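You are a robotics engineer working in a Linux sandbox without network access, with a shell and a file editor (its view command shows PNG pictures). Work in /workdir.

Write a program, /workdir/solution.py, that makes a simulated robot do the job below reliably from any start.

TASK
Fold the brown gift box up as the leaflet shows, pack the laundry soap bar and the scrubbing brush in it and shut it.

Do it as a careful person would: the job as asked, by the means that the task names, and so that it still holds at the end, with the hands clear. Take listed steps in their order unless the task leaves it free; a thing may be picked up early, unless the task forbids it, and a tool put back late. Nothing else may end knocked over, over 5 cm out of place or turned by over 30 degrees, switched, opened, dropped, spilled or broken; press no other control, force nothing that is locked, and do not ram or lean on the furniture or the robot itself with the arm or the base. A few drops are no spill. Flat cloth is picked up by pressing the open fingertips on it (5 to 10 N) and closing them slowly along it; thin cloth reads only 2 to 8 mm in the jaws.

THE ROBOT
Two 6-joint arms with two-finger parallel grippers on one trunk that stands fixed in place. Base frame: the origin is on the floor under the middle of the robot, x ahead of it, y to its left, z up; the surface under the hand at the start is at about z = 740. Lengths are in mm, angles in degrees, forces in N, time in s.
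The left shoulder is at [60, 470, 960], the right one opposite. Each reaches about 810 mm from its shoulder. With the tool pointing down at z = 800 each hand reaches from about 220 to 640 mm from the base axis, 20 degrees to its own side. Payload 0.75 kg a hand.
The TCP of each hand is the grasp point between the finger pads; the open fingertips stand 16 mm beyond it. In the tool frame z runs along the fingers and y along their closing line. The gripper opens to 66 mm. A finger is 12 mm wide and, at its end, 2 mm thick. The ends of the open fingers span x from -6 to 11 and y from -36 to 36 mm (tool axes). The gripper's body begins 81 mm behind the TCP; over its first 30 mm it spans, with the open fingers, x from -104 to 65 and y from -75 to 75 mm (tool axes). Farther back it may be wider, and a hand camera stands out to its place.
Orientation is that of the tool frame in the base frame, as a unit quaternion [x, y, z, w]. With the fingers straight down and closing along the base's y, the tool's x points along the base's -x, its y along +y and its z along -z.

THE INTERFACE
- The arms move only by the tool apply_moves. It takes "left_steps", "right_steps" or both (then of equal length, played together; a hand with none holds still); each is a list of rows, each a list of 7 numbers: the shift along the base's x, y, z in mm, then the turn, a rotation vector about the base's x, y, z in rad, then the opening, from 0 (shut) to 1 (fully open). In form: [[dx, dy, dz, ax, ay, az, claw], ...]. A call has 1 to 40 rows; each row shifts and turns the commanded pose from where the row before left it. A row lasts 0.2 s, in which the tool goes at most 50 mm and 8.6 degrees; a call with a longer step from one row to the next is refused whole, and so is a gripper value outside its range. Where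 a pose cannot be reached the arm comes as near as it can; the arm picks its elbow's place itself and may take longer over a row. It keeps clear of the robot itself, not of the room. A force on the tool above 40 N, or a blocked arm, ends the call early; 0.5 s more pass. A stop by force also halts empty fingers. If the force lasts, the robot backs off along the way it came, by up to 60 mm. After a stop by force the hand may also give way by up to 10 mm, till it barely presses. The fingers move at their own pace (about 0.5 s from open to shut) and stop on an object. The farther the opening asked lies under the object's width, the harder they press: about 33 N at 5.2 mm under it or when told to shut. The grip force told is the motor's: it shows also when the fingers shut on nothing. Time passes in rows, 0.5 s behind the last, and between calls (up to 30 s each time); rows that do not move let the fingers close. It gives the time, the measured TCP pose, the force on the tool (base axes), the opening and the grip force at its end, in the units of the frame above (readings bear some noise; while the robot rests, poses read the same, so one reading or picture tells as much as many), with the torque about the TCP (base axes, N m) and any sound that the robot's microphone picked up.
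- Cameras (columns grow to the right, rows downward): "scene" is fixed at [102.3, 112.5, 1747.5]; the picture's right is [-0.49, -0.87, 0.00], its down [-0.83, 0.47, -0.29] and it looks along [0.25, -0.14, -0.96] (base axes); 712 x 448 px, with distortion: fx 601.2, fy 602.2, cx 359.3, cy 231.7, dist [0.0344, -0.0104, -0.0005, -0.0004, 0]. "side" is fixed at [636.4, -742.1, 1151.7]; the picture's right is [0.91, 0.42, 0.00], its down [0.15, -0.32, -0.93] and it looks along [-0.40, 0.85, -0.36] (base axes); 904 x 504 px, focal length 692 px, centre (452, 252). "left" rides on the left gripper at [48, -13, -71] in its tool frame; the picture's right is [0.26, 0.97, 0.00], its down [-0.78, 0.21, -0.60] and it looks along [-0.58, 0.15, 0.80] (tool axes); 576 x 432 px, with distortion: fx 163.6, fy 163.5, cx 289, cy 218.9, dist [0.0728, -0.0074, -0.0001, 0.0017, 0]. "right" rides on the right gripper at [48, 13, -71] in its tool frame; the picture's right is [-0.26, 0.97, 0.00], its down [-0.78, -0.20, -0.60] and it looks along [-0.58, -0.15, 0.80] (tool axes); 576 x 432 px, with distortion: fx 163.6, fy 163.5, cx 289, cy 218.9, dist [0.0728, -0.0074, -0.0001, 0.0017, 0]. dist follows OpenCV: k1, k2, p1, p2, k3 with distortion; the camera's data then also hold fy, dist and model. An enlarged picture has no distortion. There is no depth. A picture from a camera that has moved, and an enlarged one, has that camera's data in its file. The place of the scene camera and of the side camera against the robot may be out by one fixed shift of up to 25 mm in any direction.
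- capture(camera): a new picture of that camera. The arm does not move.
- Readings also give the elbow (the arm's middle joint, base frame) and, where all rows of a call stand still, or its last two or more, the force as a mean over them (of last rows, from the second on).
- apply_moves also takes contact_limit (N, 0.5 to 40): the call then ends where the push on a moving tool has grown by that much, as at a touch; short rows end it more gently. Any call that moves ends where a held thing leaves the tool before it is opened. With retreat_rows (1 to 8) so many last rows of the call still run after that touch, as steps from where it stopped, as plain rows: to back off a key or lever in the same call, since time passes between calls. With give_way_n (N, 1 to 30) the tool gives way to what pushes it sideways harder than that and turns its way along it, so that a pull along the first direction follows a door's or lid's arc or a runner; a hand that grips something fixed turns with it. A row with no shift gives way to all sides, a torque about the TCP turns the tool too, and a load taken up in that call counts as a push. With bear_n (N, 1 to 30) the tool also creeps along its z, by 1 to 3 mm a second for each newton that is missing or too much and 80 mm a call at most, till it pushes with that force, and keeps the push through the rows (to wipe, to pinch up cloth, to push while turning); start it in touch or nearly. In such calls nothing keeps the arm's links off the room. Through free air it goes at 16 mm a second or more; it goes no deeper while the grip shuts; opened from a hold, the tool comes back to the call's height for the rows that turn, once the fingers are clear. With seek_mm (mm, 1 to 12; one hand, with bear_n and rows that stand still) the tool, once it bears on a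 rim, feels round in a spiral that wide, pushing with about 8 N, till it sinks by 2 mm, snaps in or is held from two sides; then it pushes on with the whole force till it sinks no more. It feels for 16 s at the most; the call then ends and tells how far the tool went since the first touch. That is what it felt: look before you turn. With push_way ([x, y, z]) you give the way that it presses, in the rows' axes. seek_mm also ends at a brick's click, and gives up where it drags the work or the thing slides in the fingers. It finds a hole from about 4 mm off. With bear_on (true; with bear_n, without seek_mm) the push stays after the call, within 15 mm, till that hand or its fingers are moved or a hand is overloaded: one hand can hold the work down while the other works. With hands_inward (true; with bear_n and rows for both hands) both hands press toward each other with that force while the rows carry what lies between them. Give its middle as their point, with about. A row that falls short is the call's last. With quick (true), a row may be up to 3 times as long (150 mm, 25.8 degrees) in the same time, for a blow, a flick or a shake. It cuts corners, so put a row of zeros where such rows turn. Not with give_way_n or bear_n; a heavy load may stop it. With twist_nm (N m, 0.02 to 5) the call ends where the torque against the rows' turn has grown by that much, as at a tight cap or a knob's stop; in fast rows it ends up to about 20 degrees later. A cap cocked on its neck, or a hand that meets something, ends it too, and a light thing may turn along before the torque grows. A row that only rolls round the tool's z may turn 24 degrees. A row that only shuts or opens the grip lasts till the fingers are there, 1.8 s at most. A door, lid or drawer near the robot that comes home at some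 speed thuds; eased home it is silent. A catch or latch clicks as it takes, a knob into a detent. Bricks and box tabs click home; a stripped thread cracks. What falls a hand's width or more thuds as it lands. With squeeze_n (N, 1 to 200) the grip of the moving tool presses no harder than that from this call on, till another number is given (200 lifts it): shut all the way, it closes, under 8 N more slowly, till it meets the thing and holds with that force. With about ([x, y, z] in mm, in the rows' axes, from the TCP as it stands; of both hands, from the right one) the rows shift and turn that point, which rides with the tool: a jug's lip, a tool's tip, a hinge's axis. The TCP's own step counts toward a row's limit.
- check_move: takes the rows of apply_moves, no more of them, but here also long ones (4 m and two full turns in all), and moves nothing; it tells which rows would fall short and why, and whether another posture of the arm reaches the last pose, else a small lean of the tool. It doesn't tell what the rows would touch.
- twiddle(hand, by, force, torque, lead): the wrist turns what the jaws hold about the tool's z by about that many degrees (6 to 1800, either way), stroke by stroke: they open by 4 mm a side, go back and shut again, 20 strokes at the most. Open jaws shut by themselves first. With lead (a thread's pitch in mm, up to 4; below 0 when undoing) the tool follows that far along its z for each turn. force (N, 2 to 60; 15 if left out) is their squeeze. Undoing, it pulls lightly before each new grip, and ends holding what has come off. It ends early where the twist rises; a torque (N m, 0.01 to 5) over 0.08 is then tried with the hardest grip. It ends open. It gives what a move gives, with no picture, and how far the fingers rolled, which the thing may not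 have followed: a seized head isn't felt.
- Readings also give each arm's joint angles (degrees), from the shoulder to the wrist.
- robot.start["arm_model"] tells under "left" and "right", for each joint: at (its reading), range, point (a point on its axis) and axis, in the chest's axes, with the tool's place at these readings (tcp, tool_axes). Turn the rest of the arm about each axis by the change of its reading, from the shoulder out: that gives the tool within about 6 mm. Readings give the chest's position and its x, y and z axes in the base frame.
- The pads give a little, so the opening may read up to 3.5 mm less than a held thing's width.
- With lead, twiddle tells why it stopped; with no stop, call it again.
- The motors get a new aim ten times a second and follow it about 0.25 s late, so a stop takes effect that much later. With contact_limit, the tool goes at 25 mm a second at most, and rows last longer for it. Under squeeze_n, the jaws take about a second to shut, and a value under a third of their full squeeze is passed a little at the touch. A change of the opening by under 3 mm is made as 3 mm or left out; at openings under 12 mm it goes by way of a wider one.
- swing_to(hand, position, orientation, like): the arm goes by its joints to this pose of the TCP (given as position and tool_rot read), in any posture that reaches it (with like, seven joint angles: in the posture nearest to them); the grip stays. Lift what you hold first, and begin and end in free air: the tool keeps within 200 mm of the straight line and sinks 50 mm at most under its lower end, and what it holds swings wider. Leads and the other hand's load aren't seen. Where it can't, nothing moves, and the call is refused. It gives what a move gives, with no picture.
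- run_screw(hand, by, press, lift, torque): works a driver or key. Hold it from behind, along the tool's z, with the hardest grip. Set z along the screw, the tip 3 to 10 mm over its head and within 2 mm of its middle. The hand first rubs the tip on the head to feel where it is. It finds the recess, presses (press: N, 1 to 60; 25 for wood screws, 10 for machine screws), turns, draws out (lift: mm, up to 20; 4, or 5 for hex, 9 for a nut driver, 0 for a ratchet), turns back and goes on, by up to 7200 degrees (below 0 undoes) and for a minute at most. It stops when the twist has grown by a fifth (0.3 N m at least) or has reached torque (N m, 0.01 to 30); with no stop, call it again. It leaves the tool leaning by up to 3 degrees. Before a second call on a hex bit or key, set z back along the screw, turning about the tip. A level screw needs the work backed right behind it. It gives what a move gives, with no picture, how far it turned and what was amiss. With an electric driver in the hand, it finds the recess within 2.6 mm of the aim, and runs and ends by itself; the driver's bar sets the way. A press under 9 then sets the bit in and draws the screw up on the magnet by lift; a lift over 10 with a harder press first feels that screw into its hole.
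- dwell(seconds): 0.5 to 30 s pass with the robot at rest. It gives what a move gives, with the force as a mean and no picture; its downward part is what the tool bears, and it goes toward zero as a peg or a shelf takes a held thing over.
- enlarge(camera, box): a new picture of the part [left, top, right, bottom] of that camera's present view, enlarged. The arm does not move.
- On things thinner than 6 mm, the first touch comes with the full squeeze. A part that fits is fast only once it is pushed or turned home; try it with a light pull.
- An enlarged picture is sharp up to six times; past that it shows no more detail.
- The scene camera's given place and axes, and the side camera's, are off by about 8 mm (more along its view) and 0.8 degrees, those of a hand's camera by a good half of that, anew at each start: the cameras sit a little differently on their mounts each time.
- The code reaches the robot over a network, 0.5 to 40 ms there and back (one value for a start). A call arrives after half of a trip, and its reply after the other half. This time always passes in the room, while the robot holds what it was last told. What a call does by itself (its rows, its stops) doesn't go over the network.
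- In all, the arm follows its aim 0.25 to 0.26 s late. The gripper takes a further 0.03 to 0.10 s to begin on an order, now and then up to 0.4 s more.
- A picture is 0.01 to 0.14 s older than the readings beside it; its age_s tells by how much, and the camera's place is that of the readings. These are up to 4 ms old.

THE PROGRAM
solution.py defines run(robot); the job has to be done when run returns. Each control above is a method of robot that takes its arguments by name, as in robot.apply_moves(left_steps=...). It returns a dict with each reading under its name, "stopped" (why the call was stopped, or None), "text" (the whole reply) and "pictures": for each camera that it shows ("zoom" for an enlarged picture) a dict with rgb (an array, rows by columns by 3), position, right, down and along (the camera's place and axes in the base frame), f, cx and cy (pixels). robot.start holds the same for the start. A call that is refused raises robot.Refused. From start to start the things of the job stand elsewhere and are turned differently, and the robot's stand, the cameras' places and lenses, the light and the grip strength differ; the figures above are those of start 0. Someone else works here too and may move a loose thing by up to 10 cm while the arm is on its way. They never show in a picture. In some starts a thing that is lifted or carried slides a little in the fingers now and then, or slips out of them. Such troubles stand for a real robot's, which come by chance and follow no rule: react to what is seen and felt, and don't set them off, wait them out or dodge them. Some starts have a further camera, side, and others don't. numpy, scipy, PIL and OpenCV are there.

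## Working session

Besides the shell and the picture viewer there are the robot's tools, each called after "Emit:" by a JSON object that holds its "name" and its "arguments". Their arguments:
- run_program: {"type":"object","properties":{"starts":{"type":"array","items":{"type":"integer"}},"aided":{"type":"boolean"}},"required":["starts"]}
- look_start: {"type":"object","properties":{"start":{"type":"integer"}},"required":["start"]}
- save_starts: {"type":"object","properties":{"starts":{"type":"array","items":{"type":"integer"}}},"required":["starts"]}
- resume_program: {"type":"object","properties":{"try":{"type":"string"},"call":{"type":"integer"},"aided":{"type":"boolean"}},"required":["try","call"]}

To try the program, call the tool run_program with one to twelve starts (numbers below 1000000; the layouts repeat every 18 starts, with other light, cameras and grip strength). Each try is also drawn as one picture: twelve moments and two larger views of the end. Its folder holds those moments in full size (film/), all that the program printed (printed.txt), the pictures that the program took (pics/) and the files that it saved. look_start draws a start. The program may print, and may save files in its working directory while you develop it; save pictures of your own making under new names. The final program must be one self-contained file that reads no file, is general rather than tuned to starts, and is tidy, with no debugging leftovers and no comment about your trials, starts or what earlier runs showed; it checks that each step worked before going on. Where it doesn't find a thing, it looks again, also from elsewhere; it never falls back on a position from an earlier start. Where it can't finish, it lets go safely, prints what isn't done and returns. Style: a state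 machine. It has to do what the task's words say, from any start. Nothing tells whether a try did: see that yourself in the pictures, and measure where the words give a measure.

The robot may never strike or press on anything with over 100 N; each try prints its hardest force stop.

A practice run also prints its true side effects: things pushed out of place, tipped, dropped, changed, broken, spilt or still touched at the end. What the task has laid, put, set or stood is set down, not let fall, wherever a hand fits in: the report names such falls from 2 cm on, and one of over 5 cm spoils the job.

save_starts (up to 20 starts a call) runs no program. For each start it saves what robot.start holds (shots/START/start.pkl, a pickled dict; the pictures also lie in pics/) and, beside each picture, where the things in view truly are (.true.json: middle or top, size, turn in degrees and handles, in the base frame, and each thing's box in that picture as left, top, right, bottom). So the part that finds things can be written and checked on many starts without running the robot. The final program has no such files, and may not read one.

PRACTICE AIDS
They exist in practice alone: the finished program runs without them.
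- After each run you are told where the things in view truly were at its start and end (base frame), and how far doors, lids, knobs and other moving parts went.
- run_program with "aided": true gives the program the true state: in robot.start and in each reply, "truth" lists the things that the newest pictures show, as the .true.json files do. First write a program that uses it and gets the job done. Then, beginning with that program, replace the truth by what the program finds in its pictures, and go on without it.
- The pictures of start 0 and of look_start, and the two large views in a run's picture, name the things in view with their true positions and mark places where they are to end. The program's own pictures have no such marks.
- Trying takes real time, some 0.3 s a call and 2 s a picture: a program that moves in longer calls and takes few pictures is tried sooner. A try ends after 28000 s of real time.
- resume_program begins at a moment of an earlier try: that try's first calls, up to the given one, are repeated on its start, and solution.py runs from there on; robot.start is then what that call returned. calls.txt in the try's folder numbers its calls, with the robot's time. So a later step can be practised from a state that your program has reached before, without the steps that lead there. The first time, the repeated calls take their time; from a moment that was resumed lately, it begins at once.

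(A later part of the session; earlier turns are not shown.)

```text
truly, parts that move: brown gift box right back ear turns from 90 (shut) to 0 (open) degrees: 0 at the start, -78.9 to 172 on the way, 89.5 at the end; brown gift box right side turns from 90 (shut) to 0 (open) degrees: -0 at the start, -0 to 161.4 on the way, 90.5 at the end; brown gift box back wall turns from 90 (shut) to 0 (open) degrees: -0 at the start, -1.1 to 90.5 on the way, 87.9 at the end; brown gift box right lid wing turns from 90 (shut) to 0 (open) degrees: 0 at the start, 0 to 172 on the way, 91 at the end; brown gift box right front ear turns from 90 (shut) to 0 (open) degrees: -0 at the start, -78.9 to 172 on the way, 89.6 at the end; brown gift box lid turns from 90 (shut) to 0 (open) degrees: 0 at the start, -0.7 to 94.7 on the way, 94.7 at the end; brown gift box front wall turns from 90 (shut) to 0 (open) degrees: -0 at the start, -0.1 to 90.5 on the way, 89.5 at the end; brown gift box wall top turns from 90 (shut) to 0 (open) degrees: -0 at the start, -0 to 97.3 on the way, 91.6 at the end
The box is folded, packed and shut.

start 183: the program ran to its end; ended at 1223 s after 867 calls; force stops 1, the hardest at 40 N; side effects: none; picture: runs/089_start183/film.png
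truly, at the start (base frame, mm): brown gift box middle [429.0, 33.0, 741.0], turned -4.0 degrees; laundry soap bar middle [600.0, -265.0, 754.0], turned 159.0 degrees; brown gift box inside top [429.0, 34.0, 743.0], turned -4.0 degrees; scrubbing brush middle [469.0, -245.0, 755.0], turned -35.0 degrees; brown gift box left side middle [309.0, 41.0, 741.0], turned to 0.0 degrees (shut 90.0, open 0.0); brown gift box left back ear middle [315.0, 143.0, 741.0], turned to 0.0 degrees (shut 90.0, open 0.0); brown gift box back wall middle [435.0, 138.0, 741.0], turned to -0.0 degrees (shut 90.0, open 0.0); brown gift box left front ear middle [302.0, -62.0, 741.0], turned to -0.0 degrees (shut 90.0, open 0.0); brown gift box left lid wing middle [334.0, 248.0, 741.0], turned to 0.0 degrees (shut 90.0, open 0.0); brown gift box front wall middle [422.0, -72.0, 741.0], turned to -0.0 degrees (shut 90.0, open 0.0); brown gift box lid middle [442.0, 238.0, 741.0], turned to 0.0 degrees (shut 90.0, open 0.0); brown gift box wall top middle [420.0, -104.0, 741.0], turned to -0.0 degrees (shut 90.0, open 0.0); brown gift box right side middle [548.0, 25.0, 741.0], turned to -0.0 degrees (shut 90.0, open 0.0); brown gift box right back ear middle [555.0, 127.0, 741.0], turned to 0.0 degrees (shut 90.0, open 0.0); brown gift box inner wall middle [418.0, -135.0, 741.0], turned to -0.0 degrees (shut 90.0, open 0.0); brown gift box right lid wing middle [551.0, 234.0, 741.0], turned to 0.0 degrees (shut 90.0, open 0.0)
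truly, at the end (base frame, mm): brown gift box middle [385.0, -3.0, 741.0], turned -150.0 degrees; laundry soap bar middle [359.0, -22.0, 757.0], turned -60.0 degrees; brown gift box inside top [386.0, -4.0, 743.0], turned -150.0 degrees; scrubbing brush middle [422.0, 7.0, 758.0], turned -60.0 degrees; brown gift box wall top middle [348.0, 61.0, 798.0], turned to 93.9 degrees (shut 90.0, open 0.0); brown gift box right lid wing middle [313.0, -50.0, 773.0], turned to 91.7 degrees (shut 90.0, open 0.0); brown gift box right back ear middle [369.0, -97.0, 770.0], turned to 89.5 degrees (shut 90.0, open 0.0); brown gift box right side middle [306.0, -49.0, 770.0], turned to 90.2 degrees (shut 90.0, open 0.0); brown gift box front wall middle [346.0, 64.0, 770.0], turned to 89.5 degrees (shut 90.0, open 0.0); brown gift box inner wall middle [350.0, 58.0, 770.0], turned to 85.5 degrees (shut 90.0, open 0.0); brown gift box right front ear middle [295.0, 30.0, 770.0], turned to 89.6 degrees (shut 90.0, open 0.0); brown gift box lid flap middle [352.0, 54.0, 768.0], turned to 85.0 degrees (shut 90.0, open 0.0); brown gift box left front ear middle [401.0, 92.0, 769.0], turned to 89.6 degrees (shut 90.0, open 0.0); brown gift box lid middle [389.0, -9.0, 795.0], turned to 94.7 degrees (shut 90.0, open 0.0); brown gift box back wall middle [424.0, -70.0, 770.0], turned to 87.9 degrees (shut 90.0, open 0.0); brown gift box left lid wing middle [461.0, 37.0, 773.0], turned to 93.7 degrees (shut 90.0, open 0.0)
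truly, parts that move: brown gift box left side turns from 90 (shut) to 0 (open) degrees: 0 at the start, 0 to 161.1 on the way, 91.2 at the end; brown gift box left back ear turns from 90 (shut) to 0 (open) degrees: 0 at the start, -78 to 172 on the way, 92 at the end; brown gift box back wall turns from 90 (shut) to 0 (open) degrees: -0 at the start, -1 to 90.5 on the way, 87.9 at the end; brown gift box left front ear turns from 90 (shut) to 0 (open) degrees: -0 at the start, -77.3 to 172 on the way, 89.6 at the end; brown gift box left lid wing turns from 90 (shut) to 0 (open) degrees: 0 at the start, 0 to 172 on the way, 93.7 at the end; brown gift box front wall turns from 90 (shut) to 0 (open) degrees: -0 at the start, -0.1 to 90.6 on the way, 89.5 at the end; brown gift box lid turns from 90 (shut) to 0 (open) degrees: 0 at the start, -0.7 to 94.7 on the way, 94.7 at the end; brown gift box wall top turns from 90 (shut) to 0 (open) degrees: -0 at the start, -0.3 to 97.3 on the way, 93.9 at the end
The box is folded, packed and shut.

start 184: the program ran to its end; ended at 1041 s after 757 calls; force stops 0; side effects: none; picture: runs/089_start184/film.png
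truly, at the start (base frame, mm): brown gift box middle [490.0, 21.0, 741.0], turned 4.0 degrees; laundry soap bar middle [438.0, -277.0, 754.0], turned -160.0 degrees; brown gift box inside top [490.0, 23.0, 743.0], turned 4.0 degrees; scrubbing brush middle [594.0, -252.0, 755.0], turned 152.0 degrees; brown gift box inner wall middle [502.0, -147.0, 741.0], turned to -0.0 degrees (shut 90.0, open 0.0); brown gift box left side middle [370.0, 13.0, 741.0], turned to 0.0 degrees (shut 90.0, open 0.0); brown gift box wall top middle [500.0, -116.0, 741.0], turned to -0.0 degrees (shut 90.0, open 0.0); brown gift box left back ear middle [363.0, 115.0, 741.0], turned to 0.0 degrees (shut 90.0, open 0.0); brown gift box front wall middle [498.0, -84.0, 741.0], turned to -0.0 degrees (shut 90.0, open 0.0); brown gift box left front ear middle [378.0, -90.0, 741.0], turned to -0.0 degrees (shut 90.0, open 0.0); brown gift box left lid wing middle [367.0, 222.0, 741.0], turned to 0.0 degrees (shut 90.0, open 0.0); brown gift box back wall middle [483.0, 126.0, 741.0], turned to -0.0 degrees (shut 90.0, open 0.0); brown gift box right front ear middle [617.0, -73.0, 741.0], turned to -0.0 degrees (shut 90.0, open 0.0); brown gift box lid middle [476.0, 226.0, 741.0], turned to 0.0 degrees (shut 90.0, open 0.0); brown gift box right side middle [610.0, 29.0, 741.0], turned to -0.0 degrees (shut 90.0, open 0.0)
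truly, at the end (base frame, mm): brown gift box middle [439.0, 2.0, 741.0], turned -31.0 degrees; laundry soap bar middle [472.0, -10.0, 757.0], turned -119.0 degrees; brown gift box inside top [440.0, 3.0, 743.0], turned -31.0 degrees; scrubbing brush middle [415.0, 28.0, 758.0], turned -123.0 degrees; brown gift box wall top middle [401.0, -61.0, 799.0], turned to 90.2 degrees (shut 90.0, open 0.0); brown gift box left lid wing middle [367.0, 50.0, 773.0], turned to 91.4 degrees (shut 90.0, open 0.0); brown gift box left side middle [361.0, 49.0, 770.0], turned to 90.9 degrees (shut 90.0, open 0.0); brown gift box left back ear middle [424.0, 96.0, 770.0], turned to 89.5 degrees (shut 90.0, open 0.0); brown gift box front wall middle [399.0, -64.0, 770.0], turned to 89.5 degrees (shut 90.0, open 0.0); brown gift box left front ear middle [348.0, -29.0, 770.0], turned to 89.6 degrees (shut 90.0, open 0.0); brown gift box inner wall middle [403.0, -58.0, 770.0], turned to 89.1 degrees (shut 90.0, open 0.0); brown gift box lid flap middle [405.0, -54.0, 768.0], turned to 85.1 degrees (shut 90.0, open 0.0); brown gift box lid middle [443.0, 8.0, 795.0], turned to 94.7 degrees (shut 90.0, open 0.0); brown gift box right front ear middle [454.0, -93.0, 769.0], turned to 89.6 degrees (shut 90.0, open 0.0); brown gift box back wall middle [479.0, 68.0, 770.0], turned to 87.9 degrees (shut 90.0, open 0.0); brown gift box right lid wing middle [514.0, -39.0, 773.0], turned to 94.8 degrees (shut 90.0, open 0.0)
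truly, parts that move: brown gift box inner wall turns from 90 (shut) to 0 (open) degrees: -0 at the start, -0 to 110.8 on the way, 89.1 at the end; brown gift box left side turns from 90 (shut) to 0 (open) degrees: 0 at the start, 0 to 160.4 on the way, 90.9 at the end; brown gift box wall top turns from 90 (shut) to 0 (open) degrees: -0 at the start, -0.9 to 98.7 on the way, 90.2 at the end; brown gift box left back ear turns from 90 (shut) to 0 (open) degrees: 0 at the start, -74.8 to 172 on the way, 89.5 at the end; brown gift box front wall turns from 90 (shut) to 0 (open) degrees: -0 at the start, -0.2 to 90.5 on the way, 89.5 at the end; brown gift box left front ear turns from 90 (shut) to 0 (open) degrees: -0 at the start, -74.8 to 172 on the way, 89.6 at the end; brown gift box left lid wing turns from 90 (shut) to 0 (open) degrees: 0 at the start, 0 to 172 on the way, 91.4 at the end; brown gift box back wall turns from 90 (shut) to 0 (open) degrees: -0 at the start, -1.4 to 90.4 on the way, 87.9 at the end
The box is folded, packed and shut.

start 185: the program ran to its end; ended at 914 s after 654 calls; force stops 0; side effects: none; picture: runs/089_start185/film.png
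truly, at the start (base frame, mm): brown gift box middle [468.0, -27.0, 741.0], turned -5.0 degrees; laundry soap bar middle [328.0, -262.0, 754.0], turned -50.0 degrees; brown gift box inside top [468.0, -25.0, 743.0], turned -5.0 degrees; scrubbing brush middle [510.0, -340.0, 755.0], turned 28.0 degrees; brown gift box left side middle [348.0, -17.0, 741.0], turned to 0.0 degrees (shut 90.0, open 0.0); brown gift box left back ear middle [357.0, 85.0, 741.0], turned to 0.0 degrees (shut 90.0, open 0.0); brown gift box back wall middle [477.0, 78.0, 741.0], turned to -0.0 degrees (shut 90.0, open 0.0); brown gift box left front ear middle [339.0, -119.0, 741.0], turned to -0.0 degrees (shut 90.0, open 0.0); brown gift box inner wall middle [453.0, -195.0, 741.0], turned to -0.0 degrees (shut 90.0, open 0.0); brown gift box left lid wing middle [377.0, 190.0, 741.0], turned to 0.0 degrees (shut 90.0, open 0.0); brown gift box wall top middle [456.0, -164.0, 741.0], turned to -0.0 degrees (shut 90.0, open 0.0); brown gift box lid middle [485.0, 177.0, 741.0], turned to 0.0 degrees (shut 90.0, open 0.0); brown gift box front wall middle [459.0, -132.0, 741.0], turned to -0.0 degrees (shut 90.0, open 0.0); brown gift box right back ear middle [596.0, 65.0, 741.0], turned to 0.0 degrees (shut 90.0, open 0.0); brown gift box right side middle [587.0, -37.0, 741.0], turned to -0.0 degrees (shut 90.0, open 0.0); brown gift box lid flap middle [493.0, 272.0, 741.0], turned to 0.0 degrees (shut 90.0, open 0.0)
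truly, at the end (base frame, mm): brown gift box middle [378.0, 0.0, 741.0], turned -30.0 degrees; laundry soap bar middle [411.0, -13.0, 757.0], turned -119.0 degrees; brown gift box inside top [379.0, 1.0, 743.0], turned -30.0 degrees; scrubbing brush middle [358.0, 23.0, 758.0], turned 60.0 degrees; brown gift box wall top middle [341.0, -64.0, 798.0], turned to 92.0 degrees (shut 90.0, open 0.0); brown gift box left lid wing middle [305.0, 47.0, 773.0], turned to 91.6 degrees (shut 90.0, open 0.0); brown gift box left back ear middle [361.0, 94.0, 770.0], turned to 89.5 degrees (shut 90.0, open 0.0); brown gift box left side middle [299.0, 45.0, 770.0], turned to 90.0 degrees (shut 90.0, open 0.0); brown gift box front wall middle [340.0, -67.0, 770.0], turned to 89.5 degrees (shut 90.0, open 0.0); brown gift box inner wall middle [343.0, -61.0, 770.0], turned to 87.3 degrees (shut 90.0, open 0.0); brown gift box left front ear middle [287.0, -33.0, 770.0], turned to 89.6 degrees (shut 90.0, open 0.0); brown gift box lid flap middle [345.0, -57.0, 768.0], turned to 85.1 degrees (shut 90.0, open 0.0); brown gift box right front ear middle [395.0, -95.0, 770.0], turned to 89.6 degrees (shut 90.0, open 0.0); brown gift box lid middle [381.0, 6.0, 795.0], turned to 94.7 degrees (shut 90.0, open 0.0); brown gift box back wall middle [417.0, 67.0, 770.0], turned to 87.9 degrees (shut 90.0, open 0.0); brown gift box right lid wing middle [454.0, -39.0, 773.0], turned to 93.9 degrees (shut 90.0, open 0.0)
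truly, parts that move: brown gift box left side turns from 90 (shut) to 0 (open) degrees: 0 at the start, 0 to 161.1 on the way, 90 at the end; brown gift box left back ear turns from 90 (shut) to 0 (open) degrees: 0 at the start, -77.6 to 172 on the way, 89.5 at the end; brown gift box back wall turns from 90 (shut) to 0 (open) degrees: -0 at the start, -1.3 to 90.4 on the way, 87.9 at the end; brown gift box left front ear turns from 90 (shut) to 0 (open) degrees: -0 at the start, -77.6 to 172 on the way, 89.6 at the end; brown gift box inner wall turns from 90 (shut) to 0 (open) degrees: -0 at the start, -0 to 109.7 on the way, 87.3 at the end; brown gift box left lid wing turns from 90 (shut) to 0 (open) degrees: 0 at the start, 0 to 172 on the way, 91.6 at the end; brown gift box wall top turns from 90 (shut) to 0 (open) degrees: -0 at the start, -1.1 to 97.1 on the way, 92 at the end; brown gift box lid turns from 90 (shut) to 0 (open) degrees: 0 at the start, -0.5 to 94.7 on the way, 94.7 at the end
The box is folded, packed and shut.

start 186: the program ran to its end; ended at 1006 s after 739 calls; force stops 0; side effects: none; picture: runs/089_start186/film.png
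truly, at the start (base frame, mm): brown gift box middle [366.0, 19.0, 741.0], turned -17.0 degrees; laundry soap bar middle [292.0, -232.0, 754.0], turned 177.0 degrees; brown gift box inside top [367.0, 21.0, 743.0], turned -17.0 degrees; scrubbing brush middle [474.0, -275.0, 755.0], turned -43.0 degrees; brown gift box left side middle [251.0, 55.0, 741.0], turned to 0.0 degrees (shut 90.0, open 0.0); brown gift box left front ear middle [221.0, -44.0, 741.0], turned to -0.0 degrees (shut 90.0, open 0.0); brown gift box front wall middle [335.0, -81.0, 741.0], turned to -0.0 degrees (shut 90.0, open 0.0); brown gift box wall top middle [326.0, -112.0, 741.0], turned to -0.0 degrees (shut 90.0, open 0.0); brown gift box left back ear middle [281.0, 153.0, 741.0], turned to 0.0 degrees (shut 90.0, open 0.0); brown gift box back wall middle [397.0, 120.0, 741.0], turned to -0.0 degrees (shut 90.0, open 0.0); brown gift box inner wall middle [317.0, -142.0, 741.0], turned to -0.0 degrees (shut 90.0, open 0.0); brown gift box right side middle [481.0, -16.0, 741.0], turned to -0.0 degrees (shut 90.0, open 0.0); brown gift box right front ear middle [451.0, -114.0, 741.0], turned to -0.0 degrees (shut 90.0, open 0.0); brown gift box right back ear middle [511.0, 83.0, 741.0], turned to 0.0 degrees (shut 90.0, open 0.0); brown gift box left lid wing middle [323.0, 251.0, 741.0], turned to 0.0 degrees (shut 90.0, open 0.0); brown gift box lid middle [426.0, 216.0, 741.0], turned to 0.0 degrees (shut 90.0, open 0.0)
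truly, at the end (base frame, mm): brown gift box middle [344.0, -2.0, 741.0], turned -30.0 degrees; laundry soap bar middle [384.0, -5.0, 757.0], turned 60.0 degrees; brown gift box inside top [345.0, -1.0, 743.0], turned -30.0 degrees; scrubbing brush middle [324.0, 23.0, 758.0], turned 60.0 degrees; brown gift box wall top middle [307.0, -66.0, 799.0], turned to 90.0 degrees (shut 90.0, open 0.0); brown gift box left back ear middle [328.0, 92.0, 769.0], turned to 89.5 degrees (shut 90.0, open 0.0); brown gift box left lid wing middle [273.0, 44.0, 773.0], turned to 95.6 degrees (shut 90.0, open 0.0); brown gift box left side middle [265.0, 43.0, 770.0], turned to 91.3 degrees (shut 90.0, open 0.0); brown gift box front wall middle [305.0, -69.0, 770.0], turned to 89.5 degrees (shut 90.0, open 0.0); brown gift box inner wall middle [309.0, -63.0, 770.0], turned to 89.3 degrees (shut 90.0, open 0.0); brown gift box lid flap middle [311.0, -59.0, 768.0], turned to 85.1 degrees (shut 90.0, open 0.0); brown gift box left front ear middle [254.0, -35.0, 769.0], turned to 89.6 degrees (shut 90.0, open 0.0); brown gift box right front ear middle [360.0, -97.0, 770.0], turned to 89.6 degrees (shut 90.0, open 0.0); brown gift box lid middle [347.0, 4.0, 795.0], turned to 94.7 degrees (shut 90.0, open 0.0); brown gift box back wall middle [383.0, 65.0, 770.0], turned to 88.0 degrees (shut 90.0, open 0.0); brown gift box right lid wing middle [420.0, -41.0, 773.0], turned to 95.1 degrees (shut 90.0, open 0.0)
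truly, parts that move: brown gift box left side turns from 90 (shut) to 0 (open) degrees: 0 at the start, 0 to 159.3 on the way, 91.3 at the end; brown gift box left front ear turns from 90 (shut) to 0 (open) degrees: -0 at the start, -65.9 to 172 on the way, 89.6 at the end; brown gift box front wall turns from 90 (shut) to 0 (open) degrees: -0 at the start, -0.1 to 90.6 on the way, 89.5 at the end; brown gift box wall top turns from 90 (shut) to 0 (open) degrees: -0 at the start, -0.3 to 97.4 on the way, 90 at the end; brown gift box left back ear turns from 90 (shut) to 0 (open) degrees: 0 at the start, -72.3 to 172 on the way, 89.5 at the end; brown gift box back wall turns from 90 (shut) to 0 (open) degrees: -0 at the start, -1.1 to 90.4 on the way, 88 at the end; brown gift box inner wall turns from 90 (shut) to 0 (open) degrees: -0 at the start, -0.2 to 110 on the way, 89.3 at the end; brown gift box right side turns from 90 (shut) to 0 (open) degrees: -0 at the start, -0 to 159.5 on the way, 90.7 at the end
The box is folded, packed and shut.

start 187: the program ran to its end; ended at 1119 s after 826 calls; force stops 0; side effects: none; picture: runs/089_start187/film.png
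truly, at the start (base frame, mm): brown gift box middle [450.0, 24.0, 741.0], turned -2.0 degrees; laundry soap bar middle [411.0, -309.0, 754.0], turned -38.0 degrees; brown gift box inside top [450.0, 26.0, 743.0], turned -2.0 degrees; scrubbing brush middle [617.0, -281.0, 755.0], turned -100.0 degrees; brown gift box inner wall middle [444.0, -144.0, 741.0], turned to -0.0 degrees (shut 90.0, open 0.0); brown gift box left side middle [330.0, 28.0, 741.0], turned to 0.0 degrees (shut 90.0, open 0.0); brown gift box wall top middle [445.0, -113.0, 741.0], turned to -0.0 degrees (shut 90.0, open 0.0); brown gift box left back ear middle [333.0, 131.0, 741.0], turned to 0.0 degrees (shut 90.0, open 0.0); brown gift box left front ear middle [326.0, -75.0, 741.0], turned to -0.0 degrees (shut 90.0, open 0.0); brown gift box front wall middle [446.0, -81.0, 741.0], turned to -0.0 degrees (shut 90.0, open 0.0); brown gift box back wall middle [453.0, 129.0, 741.0], turned to -0.0 degrees (shut 90.0, open 0.0); brown gift box right front ear middle [566.0, -82.0, 741.0], turned to -0.0 degrees (shut 90.0, open 0.0); brown gift box left lid wing middle [348.0, 236.0, 741.0], turned to 0.0 degrees (shut 90.0, open 0.0); brown gift box lid middle [456.0, 229.0, 741.0], turned to 0.0 degrees (shut 90.0, open 0.0); brown gift box right side middle [570.0, 20.0, 741.0], turned to -0.0 degrees (shut 90.0, open 0.0); brown gift box right back ear middle [573.0, 123.0, 741.0], turned to 0.0 degrees (shut 90.0, open 0.0)
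truly, at the end (base frame, mm): brown gift box middle [442.0, -2.0, 741.0], turned -39.0 degrees; laundry soap bar middle [477.0, -11.0, 757.0], turned 54.0 degrees; brown gift box inside top [443.0, -1.0, 743.0], turned -39.0 degrees; scrubbing brush middle [425.0, 25.0, 758.0], turned -129.0 degrees; brown gift box wall top middle [396.0, -59.0, 799.0], turned to 90.1 degrees (shut 90.0, open 0.0); brown gift box left lid wing middle [379.0, 56.0, 773.0], turned to 92.8 degrees (shut 90.0, open 0.0); brown gift box left side middle [372.0, 56.0, 770.0], turned to 90.0 degrees (shut 90.0, open 0.0); brown gift box left back ear middle [441.0, 94.0, 770.0], turned to 89.5 degrees (shut 90.0, open 0.0); brown gift box front wall middle [394.0, -62.0, 770.0], turned to 89.5 degrees (shut 90.0, open 0.0); brown gift box inner wall middle [398.0, -56.0, 770.0], turned to 89.2 degrees (shut 90.0, open 0.0); brown gift box lid flap middle [401.0, -53.0, 768.0], turned to 85.1 degrees (shut 90.0, open 0.0); brown gift box left front ear middle [348.0, -20.0, 770.0], turned to 89.6 degrees (shut 90.0, open 0.0); brown gift box right front ear middle [443.0, -98.0, 769.0], turned to 89.6 degrees (shut 90.0, open 0.0); brown gift box lid middle [447.0, 3.0, 795.0], turned to 94.7 degrees (shut 90.0, open 0.0); brown gift box back wall middle [491.0, 58.0, 770.0], turned to 87.9 degrees (shut 90.0, open 0.0); brown gift box right lid wing middle [511.0, -53.0, 773.0], turned to 94.2 degrees (shut 90.0, open 0.0)
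truly, parts that move: brown gift box inner wall turns from 90 (shut) to 0 (open) degrees: -0 at the start, -0 to 111.3 on the way, 89.2 at the end; brown gift box left side turns from 90 (shut) to 0 (open) degrees: 0 at the start, 0 to 161.1 on the way, 90 at the end; brown gift box wall top turns from 90 (shut) to 0 (open) degrees: -0 at the start, -0.6 to 97.3 on the way, 90.1 at the end; brown gift box left back ear turns from 90 (shut) to 0 (open) degrees: 0 at the start, -77.7 to 172 on the way, 89.5 at the end; brown gift box left front ear turns from 90 (shut) to 0 (open) degrees: -0 at the start, -77.6 to 172 on the way, 89.6 at the end; brown gift box front wall turns from 90 (shut) to 0 (open) degrees: -0 at the start, -0.1 to 90.6 on the way, 89.5 at the end; brown gift box back wall turns from 90 (shut) to 0 (open) degrees: -0 at the start, -1.3 to 90.5 on the way, 87.9 at the end; brown gift box right front ear turns from 90 (shut) to 0 (open) degrees: -0 at the start, -78.2 to 172 on the way, 89.6 at the end
The box is folded, packed and shut.

start 188: the program ran to its end; ended at 1122 s after 792 calls; force stops 0; side effects: none; picture: runs/089_start188/film.png
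truly, at the start (base frame, mm): brown gift box middle [372.0, -11.0, 741.0], turned -12.0 degrees; laundry soap bar middle [309.0, -365.0, 754.0], turned -177.0 degrees; brown gift box inside top [372.0, -9.0, 743.0], turned -12.0 degrees; scrubbing brush middle [487.0, -254.0, 755.0], turned -123.0 degrees; brown gift box left side middle [254.0, 15.0, 741.0], turned to 0.0 degrees (shut 90.0, open 0.0); brown gift box left front ear middle [233.0, -86.0, 741.0], turned to -0.0 degrees (shut 90.0, open 0.0); brown gift box left back ear middle [276.0, 115.0, 741.0], turned to 0.0 degrees (shut 90.0, open 0.0); brown gift box front wall middle [350.0, -114.0, 741.0], turned to -0.0 degrees (shut 90.0, open 0.0); brown gift box back wall middle [394.0, 92.0, 741.0], turned to -0.0 degrees (shut 90.0, open 0.0); brown gift box wall top middle [343.0, -145.0, 741.0], turned to -0.0 degrees (shut 90.0, open 0.0); brown gift box inner wall middle [336.0, -176.0, 741.0], turned to -0.0 degrees (shut 90.0, open 0.0); brown gift box right side middle [489.0, -36.0, 741.0], turned to -0.0 degrees (shut 90.0, open 0.0); brown gift box left lid wing middle [310.0, 216.0, 741.0], turned to 0.0 degrees (shut 90.0, open 0.0); brown gift box right front ear middle [468.0, -136.0, 741.0], turned to -0.0 degrees (shut 90.0, open 0.0); brown gift box lid middle [415.0, 190.0, 741.0], turned to 0.0 degrees (shut 90.0, open 0.0); brown gift box right back ear middle [511.0, 64.0, 741.0], turned to 0.0 degrees (shut 90.0, open 0.0)
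truly, at the end (base frame, mm): brown gift box middle [355.0, 8.0, 741.0], turned -30.0 degrees; laundry soap bar middle [392.0, -2.0, 757.0], turned -121.0 degrees; brown gift box inside top [356.0, 9.0, 743.0], turned -30.0 degrees; scrubbing brush middle [330.0, 28.0, 758.0], turned -123.0 degrees; brown gift box wall top middle [318.0, -56.0, 798.0], turned to 90.7 degrees (shut 90.0, open 0.0); brown gift box left back ear middle [338.0, 103.0, 770.0], turned to 89.5 degrees (shut 90.0, open 0.0); brown gift box left lid wing middle [284.0, 55.0, 773.0], turned to 94.7 degrees (shut 90.0, open 0.0); brown gift box left side middle [276.0, 54.0, 770.0], turned to 89.7 degrees (shut 90.0, open 0.0); brown gift box front wall middle [316.0, -59.0, 770.0], turned to 89.5 degrees (shut 90.0, open 0.0); brown gift box inner wall middle [319.0, -52.0, 770.0], turned to 88.7 degrees (shut 90.0, open 0.0); brown gift box lid flap middle [322.0, -49.0, 768.0], turned to 85.1 degrees (shut 90.0, open 0.0); brown gift box left front ear middle [264.0, -24.0, 770.0], turned to 89.6 degrees (shut 90.0, open 0.0); brown gift box right front ear middle [371.0, -87.0, 769.0], turned to 89.6 degrees (shut 90.0, open 0.0); brown gift box lid middle [358.0, 14.0, 795.0], turned to 94.7 degrees (shut 90.0, open 0.0); brown gift box back wall middle [394.0, 75.0, 770.0], turned to 87.9 degrees (shut 90.0, open 0.0); brown gift box right lid wing middle [431.0, -32.0, 773.0], turned to 93.3 degrees (shut 90.0, open 0.0)
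truly, parts that move: brown gift box left side turns from 90 (shut) to 0 (open) degrees: 0 at the start, 0 to 155.6 on the way, 89.7 at the end; brown gift box left front ear turns from 90 (shut) to 0 (open) degrees: -0 at the start, -60.2 to 172 on the way, 89.6 at the end; brown gift box left back ear turns from 90 (shut) to 0 (open) degrees: 0 at the start, -53.9 to 172 on the way, 89.5 at the end; brown gift box front wall turns from 90 (shut) to 0 (open) degrees: -0 at the start, -0.1 to 90.6 on the way, 89.5 at the end; brown gift box back wall turns from 90 (shut) to 0 (open) degrees: -0 at the start, -1.5 to 90.5 on the way, 87.9 at the end; brown gift box wall top turns from 90 (shut) to 0 (open) degrees: -0 at the start, -0 to 97.4 on the way, 90.7 at the end; brown gift box inner wall turns from 90 (shut) to 0 (open) degrees: -0 at the start, -0 to 109.7 on the way, 88.7 at the end; brown gift box right side turns from 90 (shut) to 0 (open) degrees: -0 at the start, -0 to 158.7 on the way, 91.2 at the end
The box is folded, packed and shut.

start 189: the program ran to its end; ended at 1221 s after 891 calls; force stops 0; side effects: none; picture: runs/089_start189/film.png
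truly, at the start (base frame, mm): brown gift box middle [405.0, 123.0, 741.0], turned 78.0 degrees; laundry soap bar middle [567.0, -108.0, 754.0], turned -90.0 degrees; brown gift box inside top [403.0, 124.0, 743.0], turned 78.0 degrees; scrubbing brush middle [696.0, -182.0, 755.0], turned 119.0 degrees; brown gift box back wall middle [302.0, 146.0, 741.0], turned to -0.0 degrees (shut 90.0, open 0.0); brown gift box left back ear middle [279.0, 28.0, 741.0], turned to 0.0 degrees (shut 90.0, open 0.0); brown gift box left side middle [379.0, 6.0, 741.0], turned to 0.0 degrees (shut 90.0, open 0.0); brown gift box lid middle [204.0, 167.0, 741.0], turned to -0.0 degrees (shut 90.0, open 0.0); brown gift box right back ear middle [330.0, 262.0, 741.0], turned to 0.0 degrees (shut 90.0, open 0.0); brown gift box left lid wing middle [178.0, 62.0, 741.0], turned to 0.0 degrees (shut 90.0, open 0.0); brown gift box right side middle [431.0, 241.0, 741.0], turned to -0.0 degrees (shut 90.0, open 0.0); brown gift box front wall middle [508.0, 101.0, 741.0], turned to -0.0 degrees (shut 90.0, open 0.0); brown gift box right lid wing middle [224.0, 274.0, 741.0], turned to 0.0 degrees (shut 90.0, open 0.0); brown gift box left front ear middle [479.0, -16.0, 741.0], turned to -0.0 degrees (shut 90.0, open 0.0); brown gift box wall top middle [539.0, 94.0, 741.0], turned to -0.0 degrees (shut 90.0, open 0.0); brown gift box lid flap middle [111.0, 188.0, 741.0], turned to 0.0 degrees (shut 90.0, open 0.0)
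truly, at the end (base frame, mm): brown gift box middle [431.0, -4.0, 741.0], turned -20.0 degrees; laundry soap bar middle [462.0, -12.0, 757.0], turned 73.0 degrees; brown gift box inside top [432.0, -2.0, 743.0], turned -20.0 degrees; scrubbing brush middle [405.0, 19.0, 765.0], turned -111.0 degrees; brown gift box wall top middle [407.0, -73.0, 799.0], turned to 88.1 degrees (shut 90.0, open 0.0); brown gift box left back ear middle [397.0, 86.0, 770.0], turned to 89.6 degrees (shut 90.0, open 0.0); brown gift box left lid wing middle [352.0, 29.0, 773.0], turned to 93.2 degrees (shut 90.0, open 0.0); brown gift box left side middle [345.0, 27.0, 770.0], turned to 89.7 degrees (shut 90.0, open 0.0); brown gift box left front ear middle [348.0, -52.0, 770.0], turned to 89.6 degrees (shut 90.0, open 0.0); brown gift box front wall middle [406.0, -76.0, 770.0], turned to 89.5 degrees (shut 90.0, open 0.0); brown gift box inner wall middle [408.0, -69.0, 771.0], turned to 91.2 degrees (shut 90.0, open 0.0); brown gift box lid flap middle [409.0, -65.0, 768.0], turned to 85.1 degrees (shut 90.0, open 0.0); brown gift box lid middle [434.0, 3.0, 795.0], turned to 94.7 degrees (shut 90.0, open 0.0); brown gift box back wall middle [457.0, 70.0, 770.0], turned to 88.0 degrees (shut 90.0, open 0.0); brown gift box right front ear middle [465.0, -94.0, 770.0], turned to 89.6 degrees (shut 90.0, open 0.0); brown gift box right back ear middle [514.0, 45.0, 770.0], turned to 89.5 degrees (shut 90.0, open 0.0)
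truly, parts that move: brown gift box back wall turns from 90 (shut) to 0 (open) degrees: -0 at the start, -1.4 to 90.4 on the way, 88 at the end; brown gift box left back ear turns from 90 (shut) to 0 (open) degrees: 0 at the start, -75.1 to 172 on the way, 89.6 at the end; brown gift box left side turns from 90 (shut) to 0 (open) degrees: 0 at the start, 0 to 161.3 on the way, 89.7 at the end; brown gift box lid turns from 90 (shut) to 0 (open) degrees: -0 at the start, -0.3 to 94.7 on the way, 94.7 at the end; brown gift box right back ear turns from 90 (shut) to 0 (open) degrees: 0 at the start, -78 to 172 on the way, 89.5 at the end; brown gift box left lid wing turns from 90 (shut) to 0 (open) degrees: 0 at the start, 0 to 172 on the way, 93.2 at the end; brown gift box right side turns from 90 (shut) to 0 (open) degrees: -0 at the start, -0 to 161.2 on the way, 89.7 at the end; brown gift box front wall turns from 90 (shut) to 0 (open) degrees: -0 at the start, -0.1 to 90.5 on the way, 89.5 at the end
The box is folded, packed and shut.

start 190: the program ran to its end; ended at 1072 s after 794 calls; force stops 1, the hardest at 48 N; side effects: none; picture: runs/089_start190/film.png
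truly, at the start (base frame, mm): brown gift box middle [368.0, 22.0, 741.0], turned -15.0 degrees; laundry soap bar middle [268.0, -358.0, 754.0], turned -53.0 degrees; brown gift box inside top [368.0, 24.0, 743.0], turned -15.0 degrees; scrubbing brush middle [528.0, -373.0, 755.0], turned 176.0 degrees; brown gift box left side middle [252.0, 53.0, 741.0], turned to 0.0 degrees (shut 90.0, open 0.0); brown gift box inner wall middle [324.0, -141.0, 741.0], turned to -0.0 degrees (shut 90.0, open 0.0); brown gift box left front ear middle [225.0, -46.0, 741.0], turned to -0.0 degrees (shut 90.0, open 0.0); brown gift box front wall middle [341.0, -80.0, 741.0], turned to -0.0 degrees (shut 90.0, open 0.0); brown gift box wall top middle [332.0, -110.0, 741.0], turned to -0.0 degrees (shut 90.0, open 0.0); brown gift box left back ear middle [279.0, 152.0, 741.0], turned to 0.0 degrees (shut 90.0, open 0.0); brown gift box back wall middle [395.0, 124.0, 741.0], turned to -0.0 degrees (shut 90.0, open 0.0); brown gift box right front ear middle [457.0, -108.0, 741.0], turned to -0.0 degrees (shut 90.0, open 0.0); brown gift box right side middle [484.0, -9.0, 741.0], turned to -0.0 degrees (shut 90.0, open 0.0); brown gift box left lid wing middle [317.0, 252.0, 741.0], turned to 0.0 degrees (shut 90.0, open 0.0); brown gift box right back ear middle [511.0, 90.0, 741.0], turned to 0.0 degrees (shut 90.0, open 0.0); brown gift box lid middle [422.0, 220.0, 741.0], turned to 0.0 degrees (shut 90.0, open 0.0)
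truly, at the end (base frame, mm): brown gift box middle [325.0, -2.0, 741.0], turned -155.0 degrees; laundry soap bar middle [299.0, -18.0, 757.0], turned -65.0 degrees; brown gift box inside top [325.0, -3.0, 743.0], turned -155.0 degrees; scrubbing brush middle [369.0, 5.0, 758.0], turned 120.0 degrees; brown gift box wall top middle [293.0, 64.0, 799.0], turned to 89.4 degrees (shut 90.0, open 0.0); brown gift box right back ear middle [301.0, -95.0, 769.0], turned to 89.5 degrees (shut 90.0, open 0.0); brown gift box right lid wing middle [249.0, -43.0, 773.0], turned to 92.1 degrees (shut 90.0, open 0.0); brown gift box right side middle [242.0, -41.0, 770.0], turned to 91.3 degrees (shut 90.0, open 0.0); brown gift box front wall middle [292.0, 67.0, 770.0], turned to 89.5 degrees (shut 90.0, open 0.0); brown gift box inner wall middle [295.0, 61.0, 770.0], turned to 89.9 degrees (shut 90.0, open 0.0); brown gift box right front ear middle [237.0, 38.0, 769.0], turned to 89.6 degrees (shut 90.0, open 0.0); brown gift box lid flap middle [297.0, 57.0, 768.0], turned to 85.1 degrees (shut 90.0, open 0.0); brown gift box lid middle [328.0, -8.0, 795.0], turned to 94.7 degrees (shut 90.0, open 0.0); brown gift box back wall middle [358.0, -72.0, 770.0], turned to 87.9 degrees (shut 90.0, open 0.0); brown gift box left front ear middle [349.0, 91.0, 770.0], turned to 89.6 degrees (shut 90.0, open 0.0); brown gift box left back ear middle [412.0, -42.0, 770.0], turned to 89.5 degrees (shut 90.0, open 0.0)
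truly, parts that move: brown gift box left side turns from 90 (shut) to 0 (open) degrees: 0 at the start, 0 to 161.2 on the way, 90.8 at the end; brown gift box inner wall turns from 90 (shut) to 0 (open) degrees: -0 at the start, -0.1 to 111 on the way, 89.9 at the end; brown gift box left front ear turns from 90 (shut) to 0 (open) degrees: -0 at the start, -78.2 to 172 on the way, 89.6 at the end; brown gift box front wall turns from 90 (shut) to 0 (open) degrees: -0 at the start, -0.1 to 90.6 on the way, 89.5 at the end; brown gift box wall top turns from 90 (shut) to 0 (open) degrees: -0 at the start, -0.3 to 91.1 on the way, 89.4 at the end; brown gift box left back ear turns from 90 (shut) to 0 (open) degrees: 0 at the start, -78.2 to 172 on the way, 89.5 at the end; brown gift box back wall turns from 90 (shut) to 0 (open) degrees: -0 at the start, -1.5 to 90.5 on the way, 87.9 at the end; brown gift box right front ear turns from 90 (shut) to 0 (open) degrees: -0 at the start, -64.1 to 172 on the way, 89.6 at the end
The box is folded, packed and shut.

start 191: the program ran to its end; ended at 1131 s after 787 calls; force stops 0; side effects: none; picture: runs/089_start191/film.png
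truly, at the start (base frame, mm): brown gift box middle [323.0, 115.0, 741.0], turned -170.0 degrees; laundry soap bar middle [389.0, -311.0, 754.0], turned 79.0 degrees; brown gift box inside top [323.0, 113.0, 743.0], turned -170.0 degrees; scrubbing brush middle [521.0, -266.0, 755.0], turned 75.0 degrees; brown gift box lid flap middle [375.0, -181.0, 741.0], turned to 0.0 degrees (shut 90.0, open 0.0); brown gift box lid middle [358.0, -87.0, 741.0], turned to 0.0 degrees (shut 90.0, open 0.0); brown gift box left lid wing middle [466.0, -72.0, 741.0], turned to 0.0 degrees (shut 90.0, open 0.0); brown gift box back wall middle [341.0, 11.0, 741.0], turned to -0.0 degrees (shut 90.0, open 0.0); brown gift box left side middle [441.0, 135.0, 741.0], turned to 0.0 degrees (shut 90.0, open 0.0); brown gift box right lid wing middle [252.0, -110.0, 741.0], turned to 0.0 degrees (shut 90.0, open 0.0); brown gift box front wall middle [305.0, 218.0, 741.0], turned to -0.0 degrees (shut 90.0, open 0.0); brown gift box left back ear middle [459.0, 34.0, 741.0], turned to 0.0 degrees (shut 90.0, open 0.0); brown gift box right side middle [204.0, 94.0, 741.0], turned to 0.0 degrees (shut 90.0, open 0.0); brown gift box right back ear middle [222.0, -7.0, 741.0], turned to 0.0 degrees (shut 90.0, open 0.0); brown gift box wall top middle [299.0, 250.0, 741.0], turned to -0.0 degrees (shut 90.0, open 0.0); brown gift box left front ear middle [423.0, 236.0, 741.0], turned to -0.0 degrees (shut 90.0, open 0.0)
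truly, at the end (base frame, mm): brown gift box middle [352.0, 62.0, 741.0], turned -141.0 degrees; laundry soap bar middle [324.0, 42.0, 757.0], turned -53.0 degrees; brown gift box inside top [353.0, 60.0, 743.0], turned -141.0 degrees; scrubbing brush middle [386.0, 74.0, 758.0], turned 131.0 degrees; brown gift box wall top middle [306.0, 119.0, 799.0], turned to 89.5 degrees (shut 90.0, open 0.0); brown gift box right lid wing middle [288.0, 4.0, 773.0], turned to 92.0 degrees (shut 90.0, open 0.0); brown gift box right side middle [281.0, 4.0, 770.0], turned to 89.7 degrees (shut 90.0, open 0.0); brown gift box right back ear middle [350.0, -35.0, 770.0], turned to 89.6 degrees (shut 90.0, open 0.0); brown gift box front wall middle [304.0, 121.0, 770.0], turned to 89.5 degrees (shut 90.0, open 0.0); brown gift box inner wall middle [308.0, 116.0, 770.0], turned to 89.8 degrees (shut 90.0, open 0.0); brown gift box left front ear middle [354.0, 158.0, 770.0], turned to 89.6 degrees (shut 90.0, open 0.0); brown gift box lid flap middle [311.0, 112.0, 768.0], turned to 85.1 degrees (shut 90.0, open 0.0); brown gift box lid middle [356.0, 56.0, 795.0], turned to 94.7 degrees (shut 90.0, open 0.0); brown gift box right front ear middle [257.0, 79.0, 770.0], turned to 89.6 degrees (shut 90.0, open 0.0); brown gift box back wall middle [401.0, 1.0, 770.0], turned to 87.9 degrees (shut 90.0, open 0.0); brown gift box left lid wing middle [421.0, 112.0, 773.0], turned to 94.5 degrees (shut 90.0, open 0.0)
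truly, parts that move: brown gift box lid flap turns from 90 (shut) to 0 (open) degrees: 0 at the start, 0 to 113.7 on the way, 85.1 at the end; brown gift box lid turns from 90 (shut) to 0 (open) degrees: 0 at the start, -0.4 to 94.7 on the way, 94.7 at the end; brown gift box left lid wing turns from 90 (shut) to 0 (open) degrees: 0 at the start, 0 to 172 on the way, 94.5 at the end; brown gift box back wall turns from 90 (shut) to 0 (open) degrees: -0 at the start, -1.3 to 90.4 on the way, 87.9 at the end; brown gift box left side turns from 90 (shut) to 0 (open) degrees: 0 at the start, 0 to 161.3 on the way, 90.1 at the end; brown gift box right lid wing turns from 90 (shut) to 0 (open) degrees: 0 at the start, 0 to 172 on the way, 92 at the end; brown gift box front wall turns from 90 (shut) to 0 (open) degrees: -0 at the start, -0.1 to 90.5 on the way, 89.5 at the end; brown gift box left back ear turns from 90 (shut) to 0 (open) degrees: 0 at the start, -78.6 to 172 on the way, 89.5 at the end
The box is folded, packed and shut.
```

```bash
cd /workdir && ls runs/089_start181 runs/089_start181/film; cat runs/089_start181/printed.txt; ls runs/089_start181/pics | tail -60; tail -80 runs/089_start181/calls.txt | cut -c1-200
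```

```text
runs/089_start181:
calls.txt
film
film.png
pics
printed.txt
solution.py

runs/089_start181/film:
00_0s.png
01_38s.png
02_87s.png
03_159s.png
04_262s.png
05_441s.png
06_649s.png
07_818s.png
08_1005s.png
09_1218s.png
10_1231s.png
11_1240s.png
Not done: shut the lid; see that the lid stays shut. Last trouble: the box is not to be seen
916_left.json
916_left.png
917_right.json
917_right.png
918_zoom.json
918_zoom.png
920_left.json
920_left.png
921_right.json
921_right.png
922_scene.json
922_scene.png
924_left.json
924_left.png
925_right.json
925_right.png
926_scene.json
926_scene.png
928_left.json
928_left.png
929_right.json
929_right.png
930_scene.json
930_scene.png
932_left.json
932_left.png
933_right.json
933_right.png
934_scene.json
934_scene.png
936_left.json
936_left.png
937_right.json
937_right.png
938_scene.json
938_scene.png
940_left.json
940_left.png
941_right.json
941_right.png
942_scene.json
942_scene.png
944_left.json
944_left.png
945_right.json
945_right.png
946_scene.json
946_scene.png
948_left.json
948_left.png
949_right.json
949_right.png
950_scene.json
950_scene.png
952_left.json
952_left.png
953_right.json
953_right.png
954_scene.json
954_scene.png
816 1143.3 s capture
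817 1143.4 s enlarge
818 1154.0 s apply_moves
819 1154.8 s apply_moves
820 1154.8 s capture
821 1155.8 s apply_moves
822 1156.7 s apply_moves
823 1157.9 s apply_moves
824 1158.6 s apply_moves
825 1159.3 s apply_moves
826 1159.4 s capture
827 1160.6 s apply_moves
828 1161.3 s apply_moves
829 1165.7 s apply_moves
830 1168.2 s apply_moves
831 1169.3 s apply_moves
832 1169.3 s capture
833 1170.4 s apply_moves
834 1171.1 s apply_moves
835 1172.2 s apply_moves
836 1173.2 s apply_moves
837 1174.1 s apply_moves
838 1175.0 s apply_moves
839 1176.0 s apply_moves
840 1176.9 s apply_moves
841 1178.9 s apply_moves
842 1180.0 s apply_moves
843 1180.9 s apply_moves
844 1182.9 s apply_moves
845 1188.7 s apply_moves
846 1188.7 s capture
847 1188.8 s capture
848 1188.8 s enlarge
849 1201.9 s apply_moves
850 1202.6 s apply_moves
851 1202.6 s capture
852 1202.8 s enlarge
853 1202.8 s capture
854 1203.9 s apply_moves
855 1206.0 s apply_moves
856 1211.5 s apply_moves
857 1211.5 s capture
858 1211.5 s capture
859 1211.6 s enlarge
860 1215.2 s apply_moves
861 1215.3 s capture
862 1215.3 s capture
863 1215.4 s capture
864 1218.2 s apply_moves
865 1218.3 s capture
866 1218.3 s capture
867 1218.4 s capture
868 1221.5 s apply_moves
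869 1221.5 s capture
870 1221.6 s capture
871 1221.7 s capture
872 1224.3 s apply_moves
873 1224.3 s capture
874 1224.4 s capture
875 1224.4 s capture
876 1227.4 s apply_moves
877 1227.5 s capture
878 1227.5 s capture
879 1227.6 s capture
880 1230.6 s apply_moves
881 1230.7 s capture
882 1230.7 s capture
883 1230.8 s capture
884 1233.8 s apply_moves
885 1233.9 s capture
886 1233.9 s capture
887 1234.0 s capture
888 1237.0 s apply_moves
889 1237.0 s capture
890 1237.1 s capture
891 1237.2 s capture
892 1240.2 s apply_moves
893 1240.3 s capture
894 1240.3 s capture
895 1240.4 s capture
```

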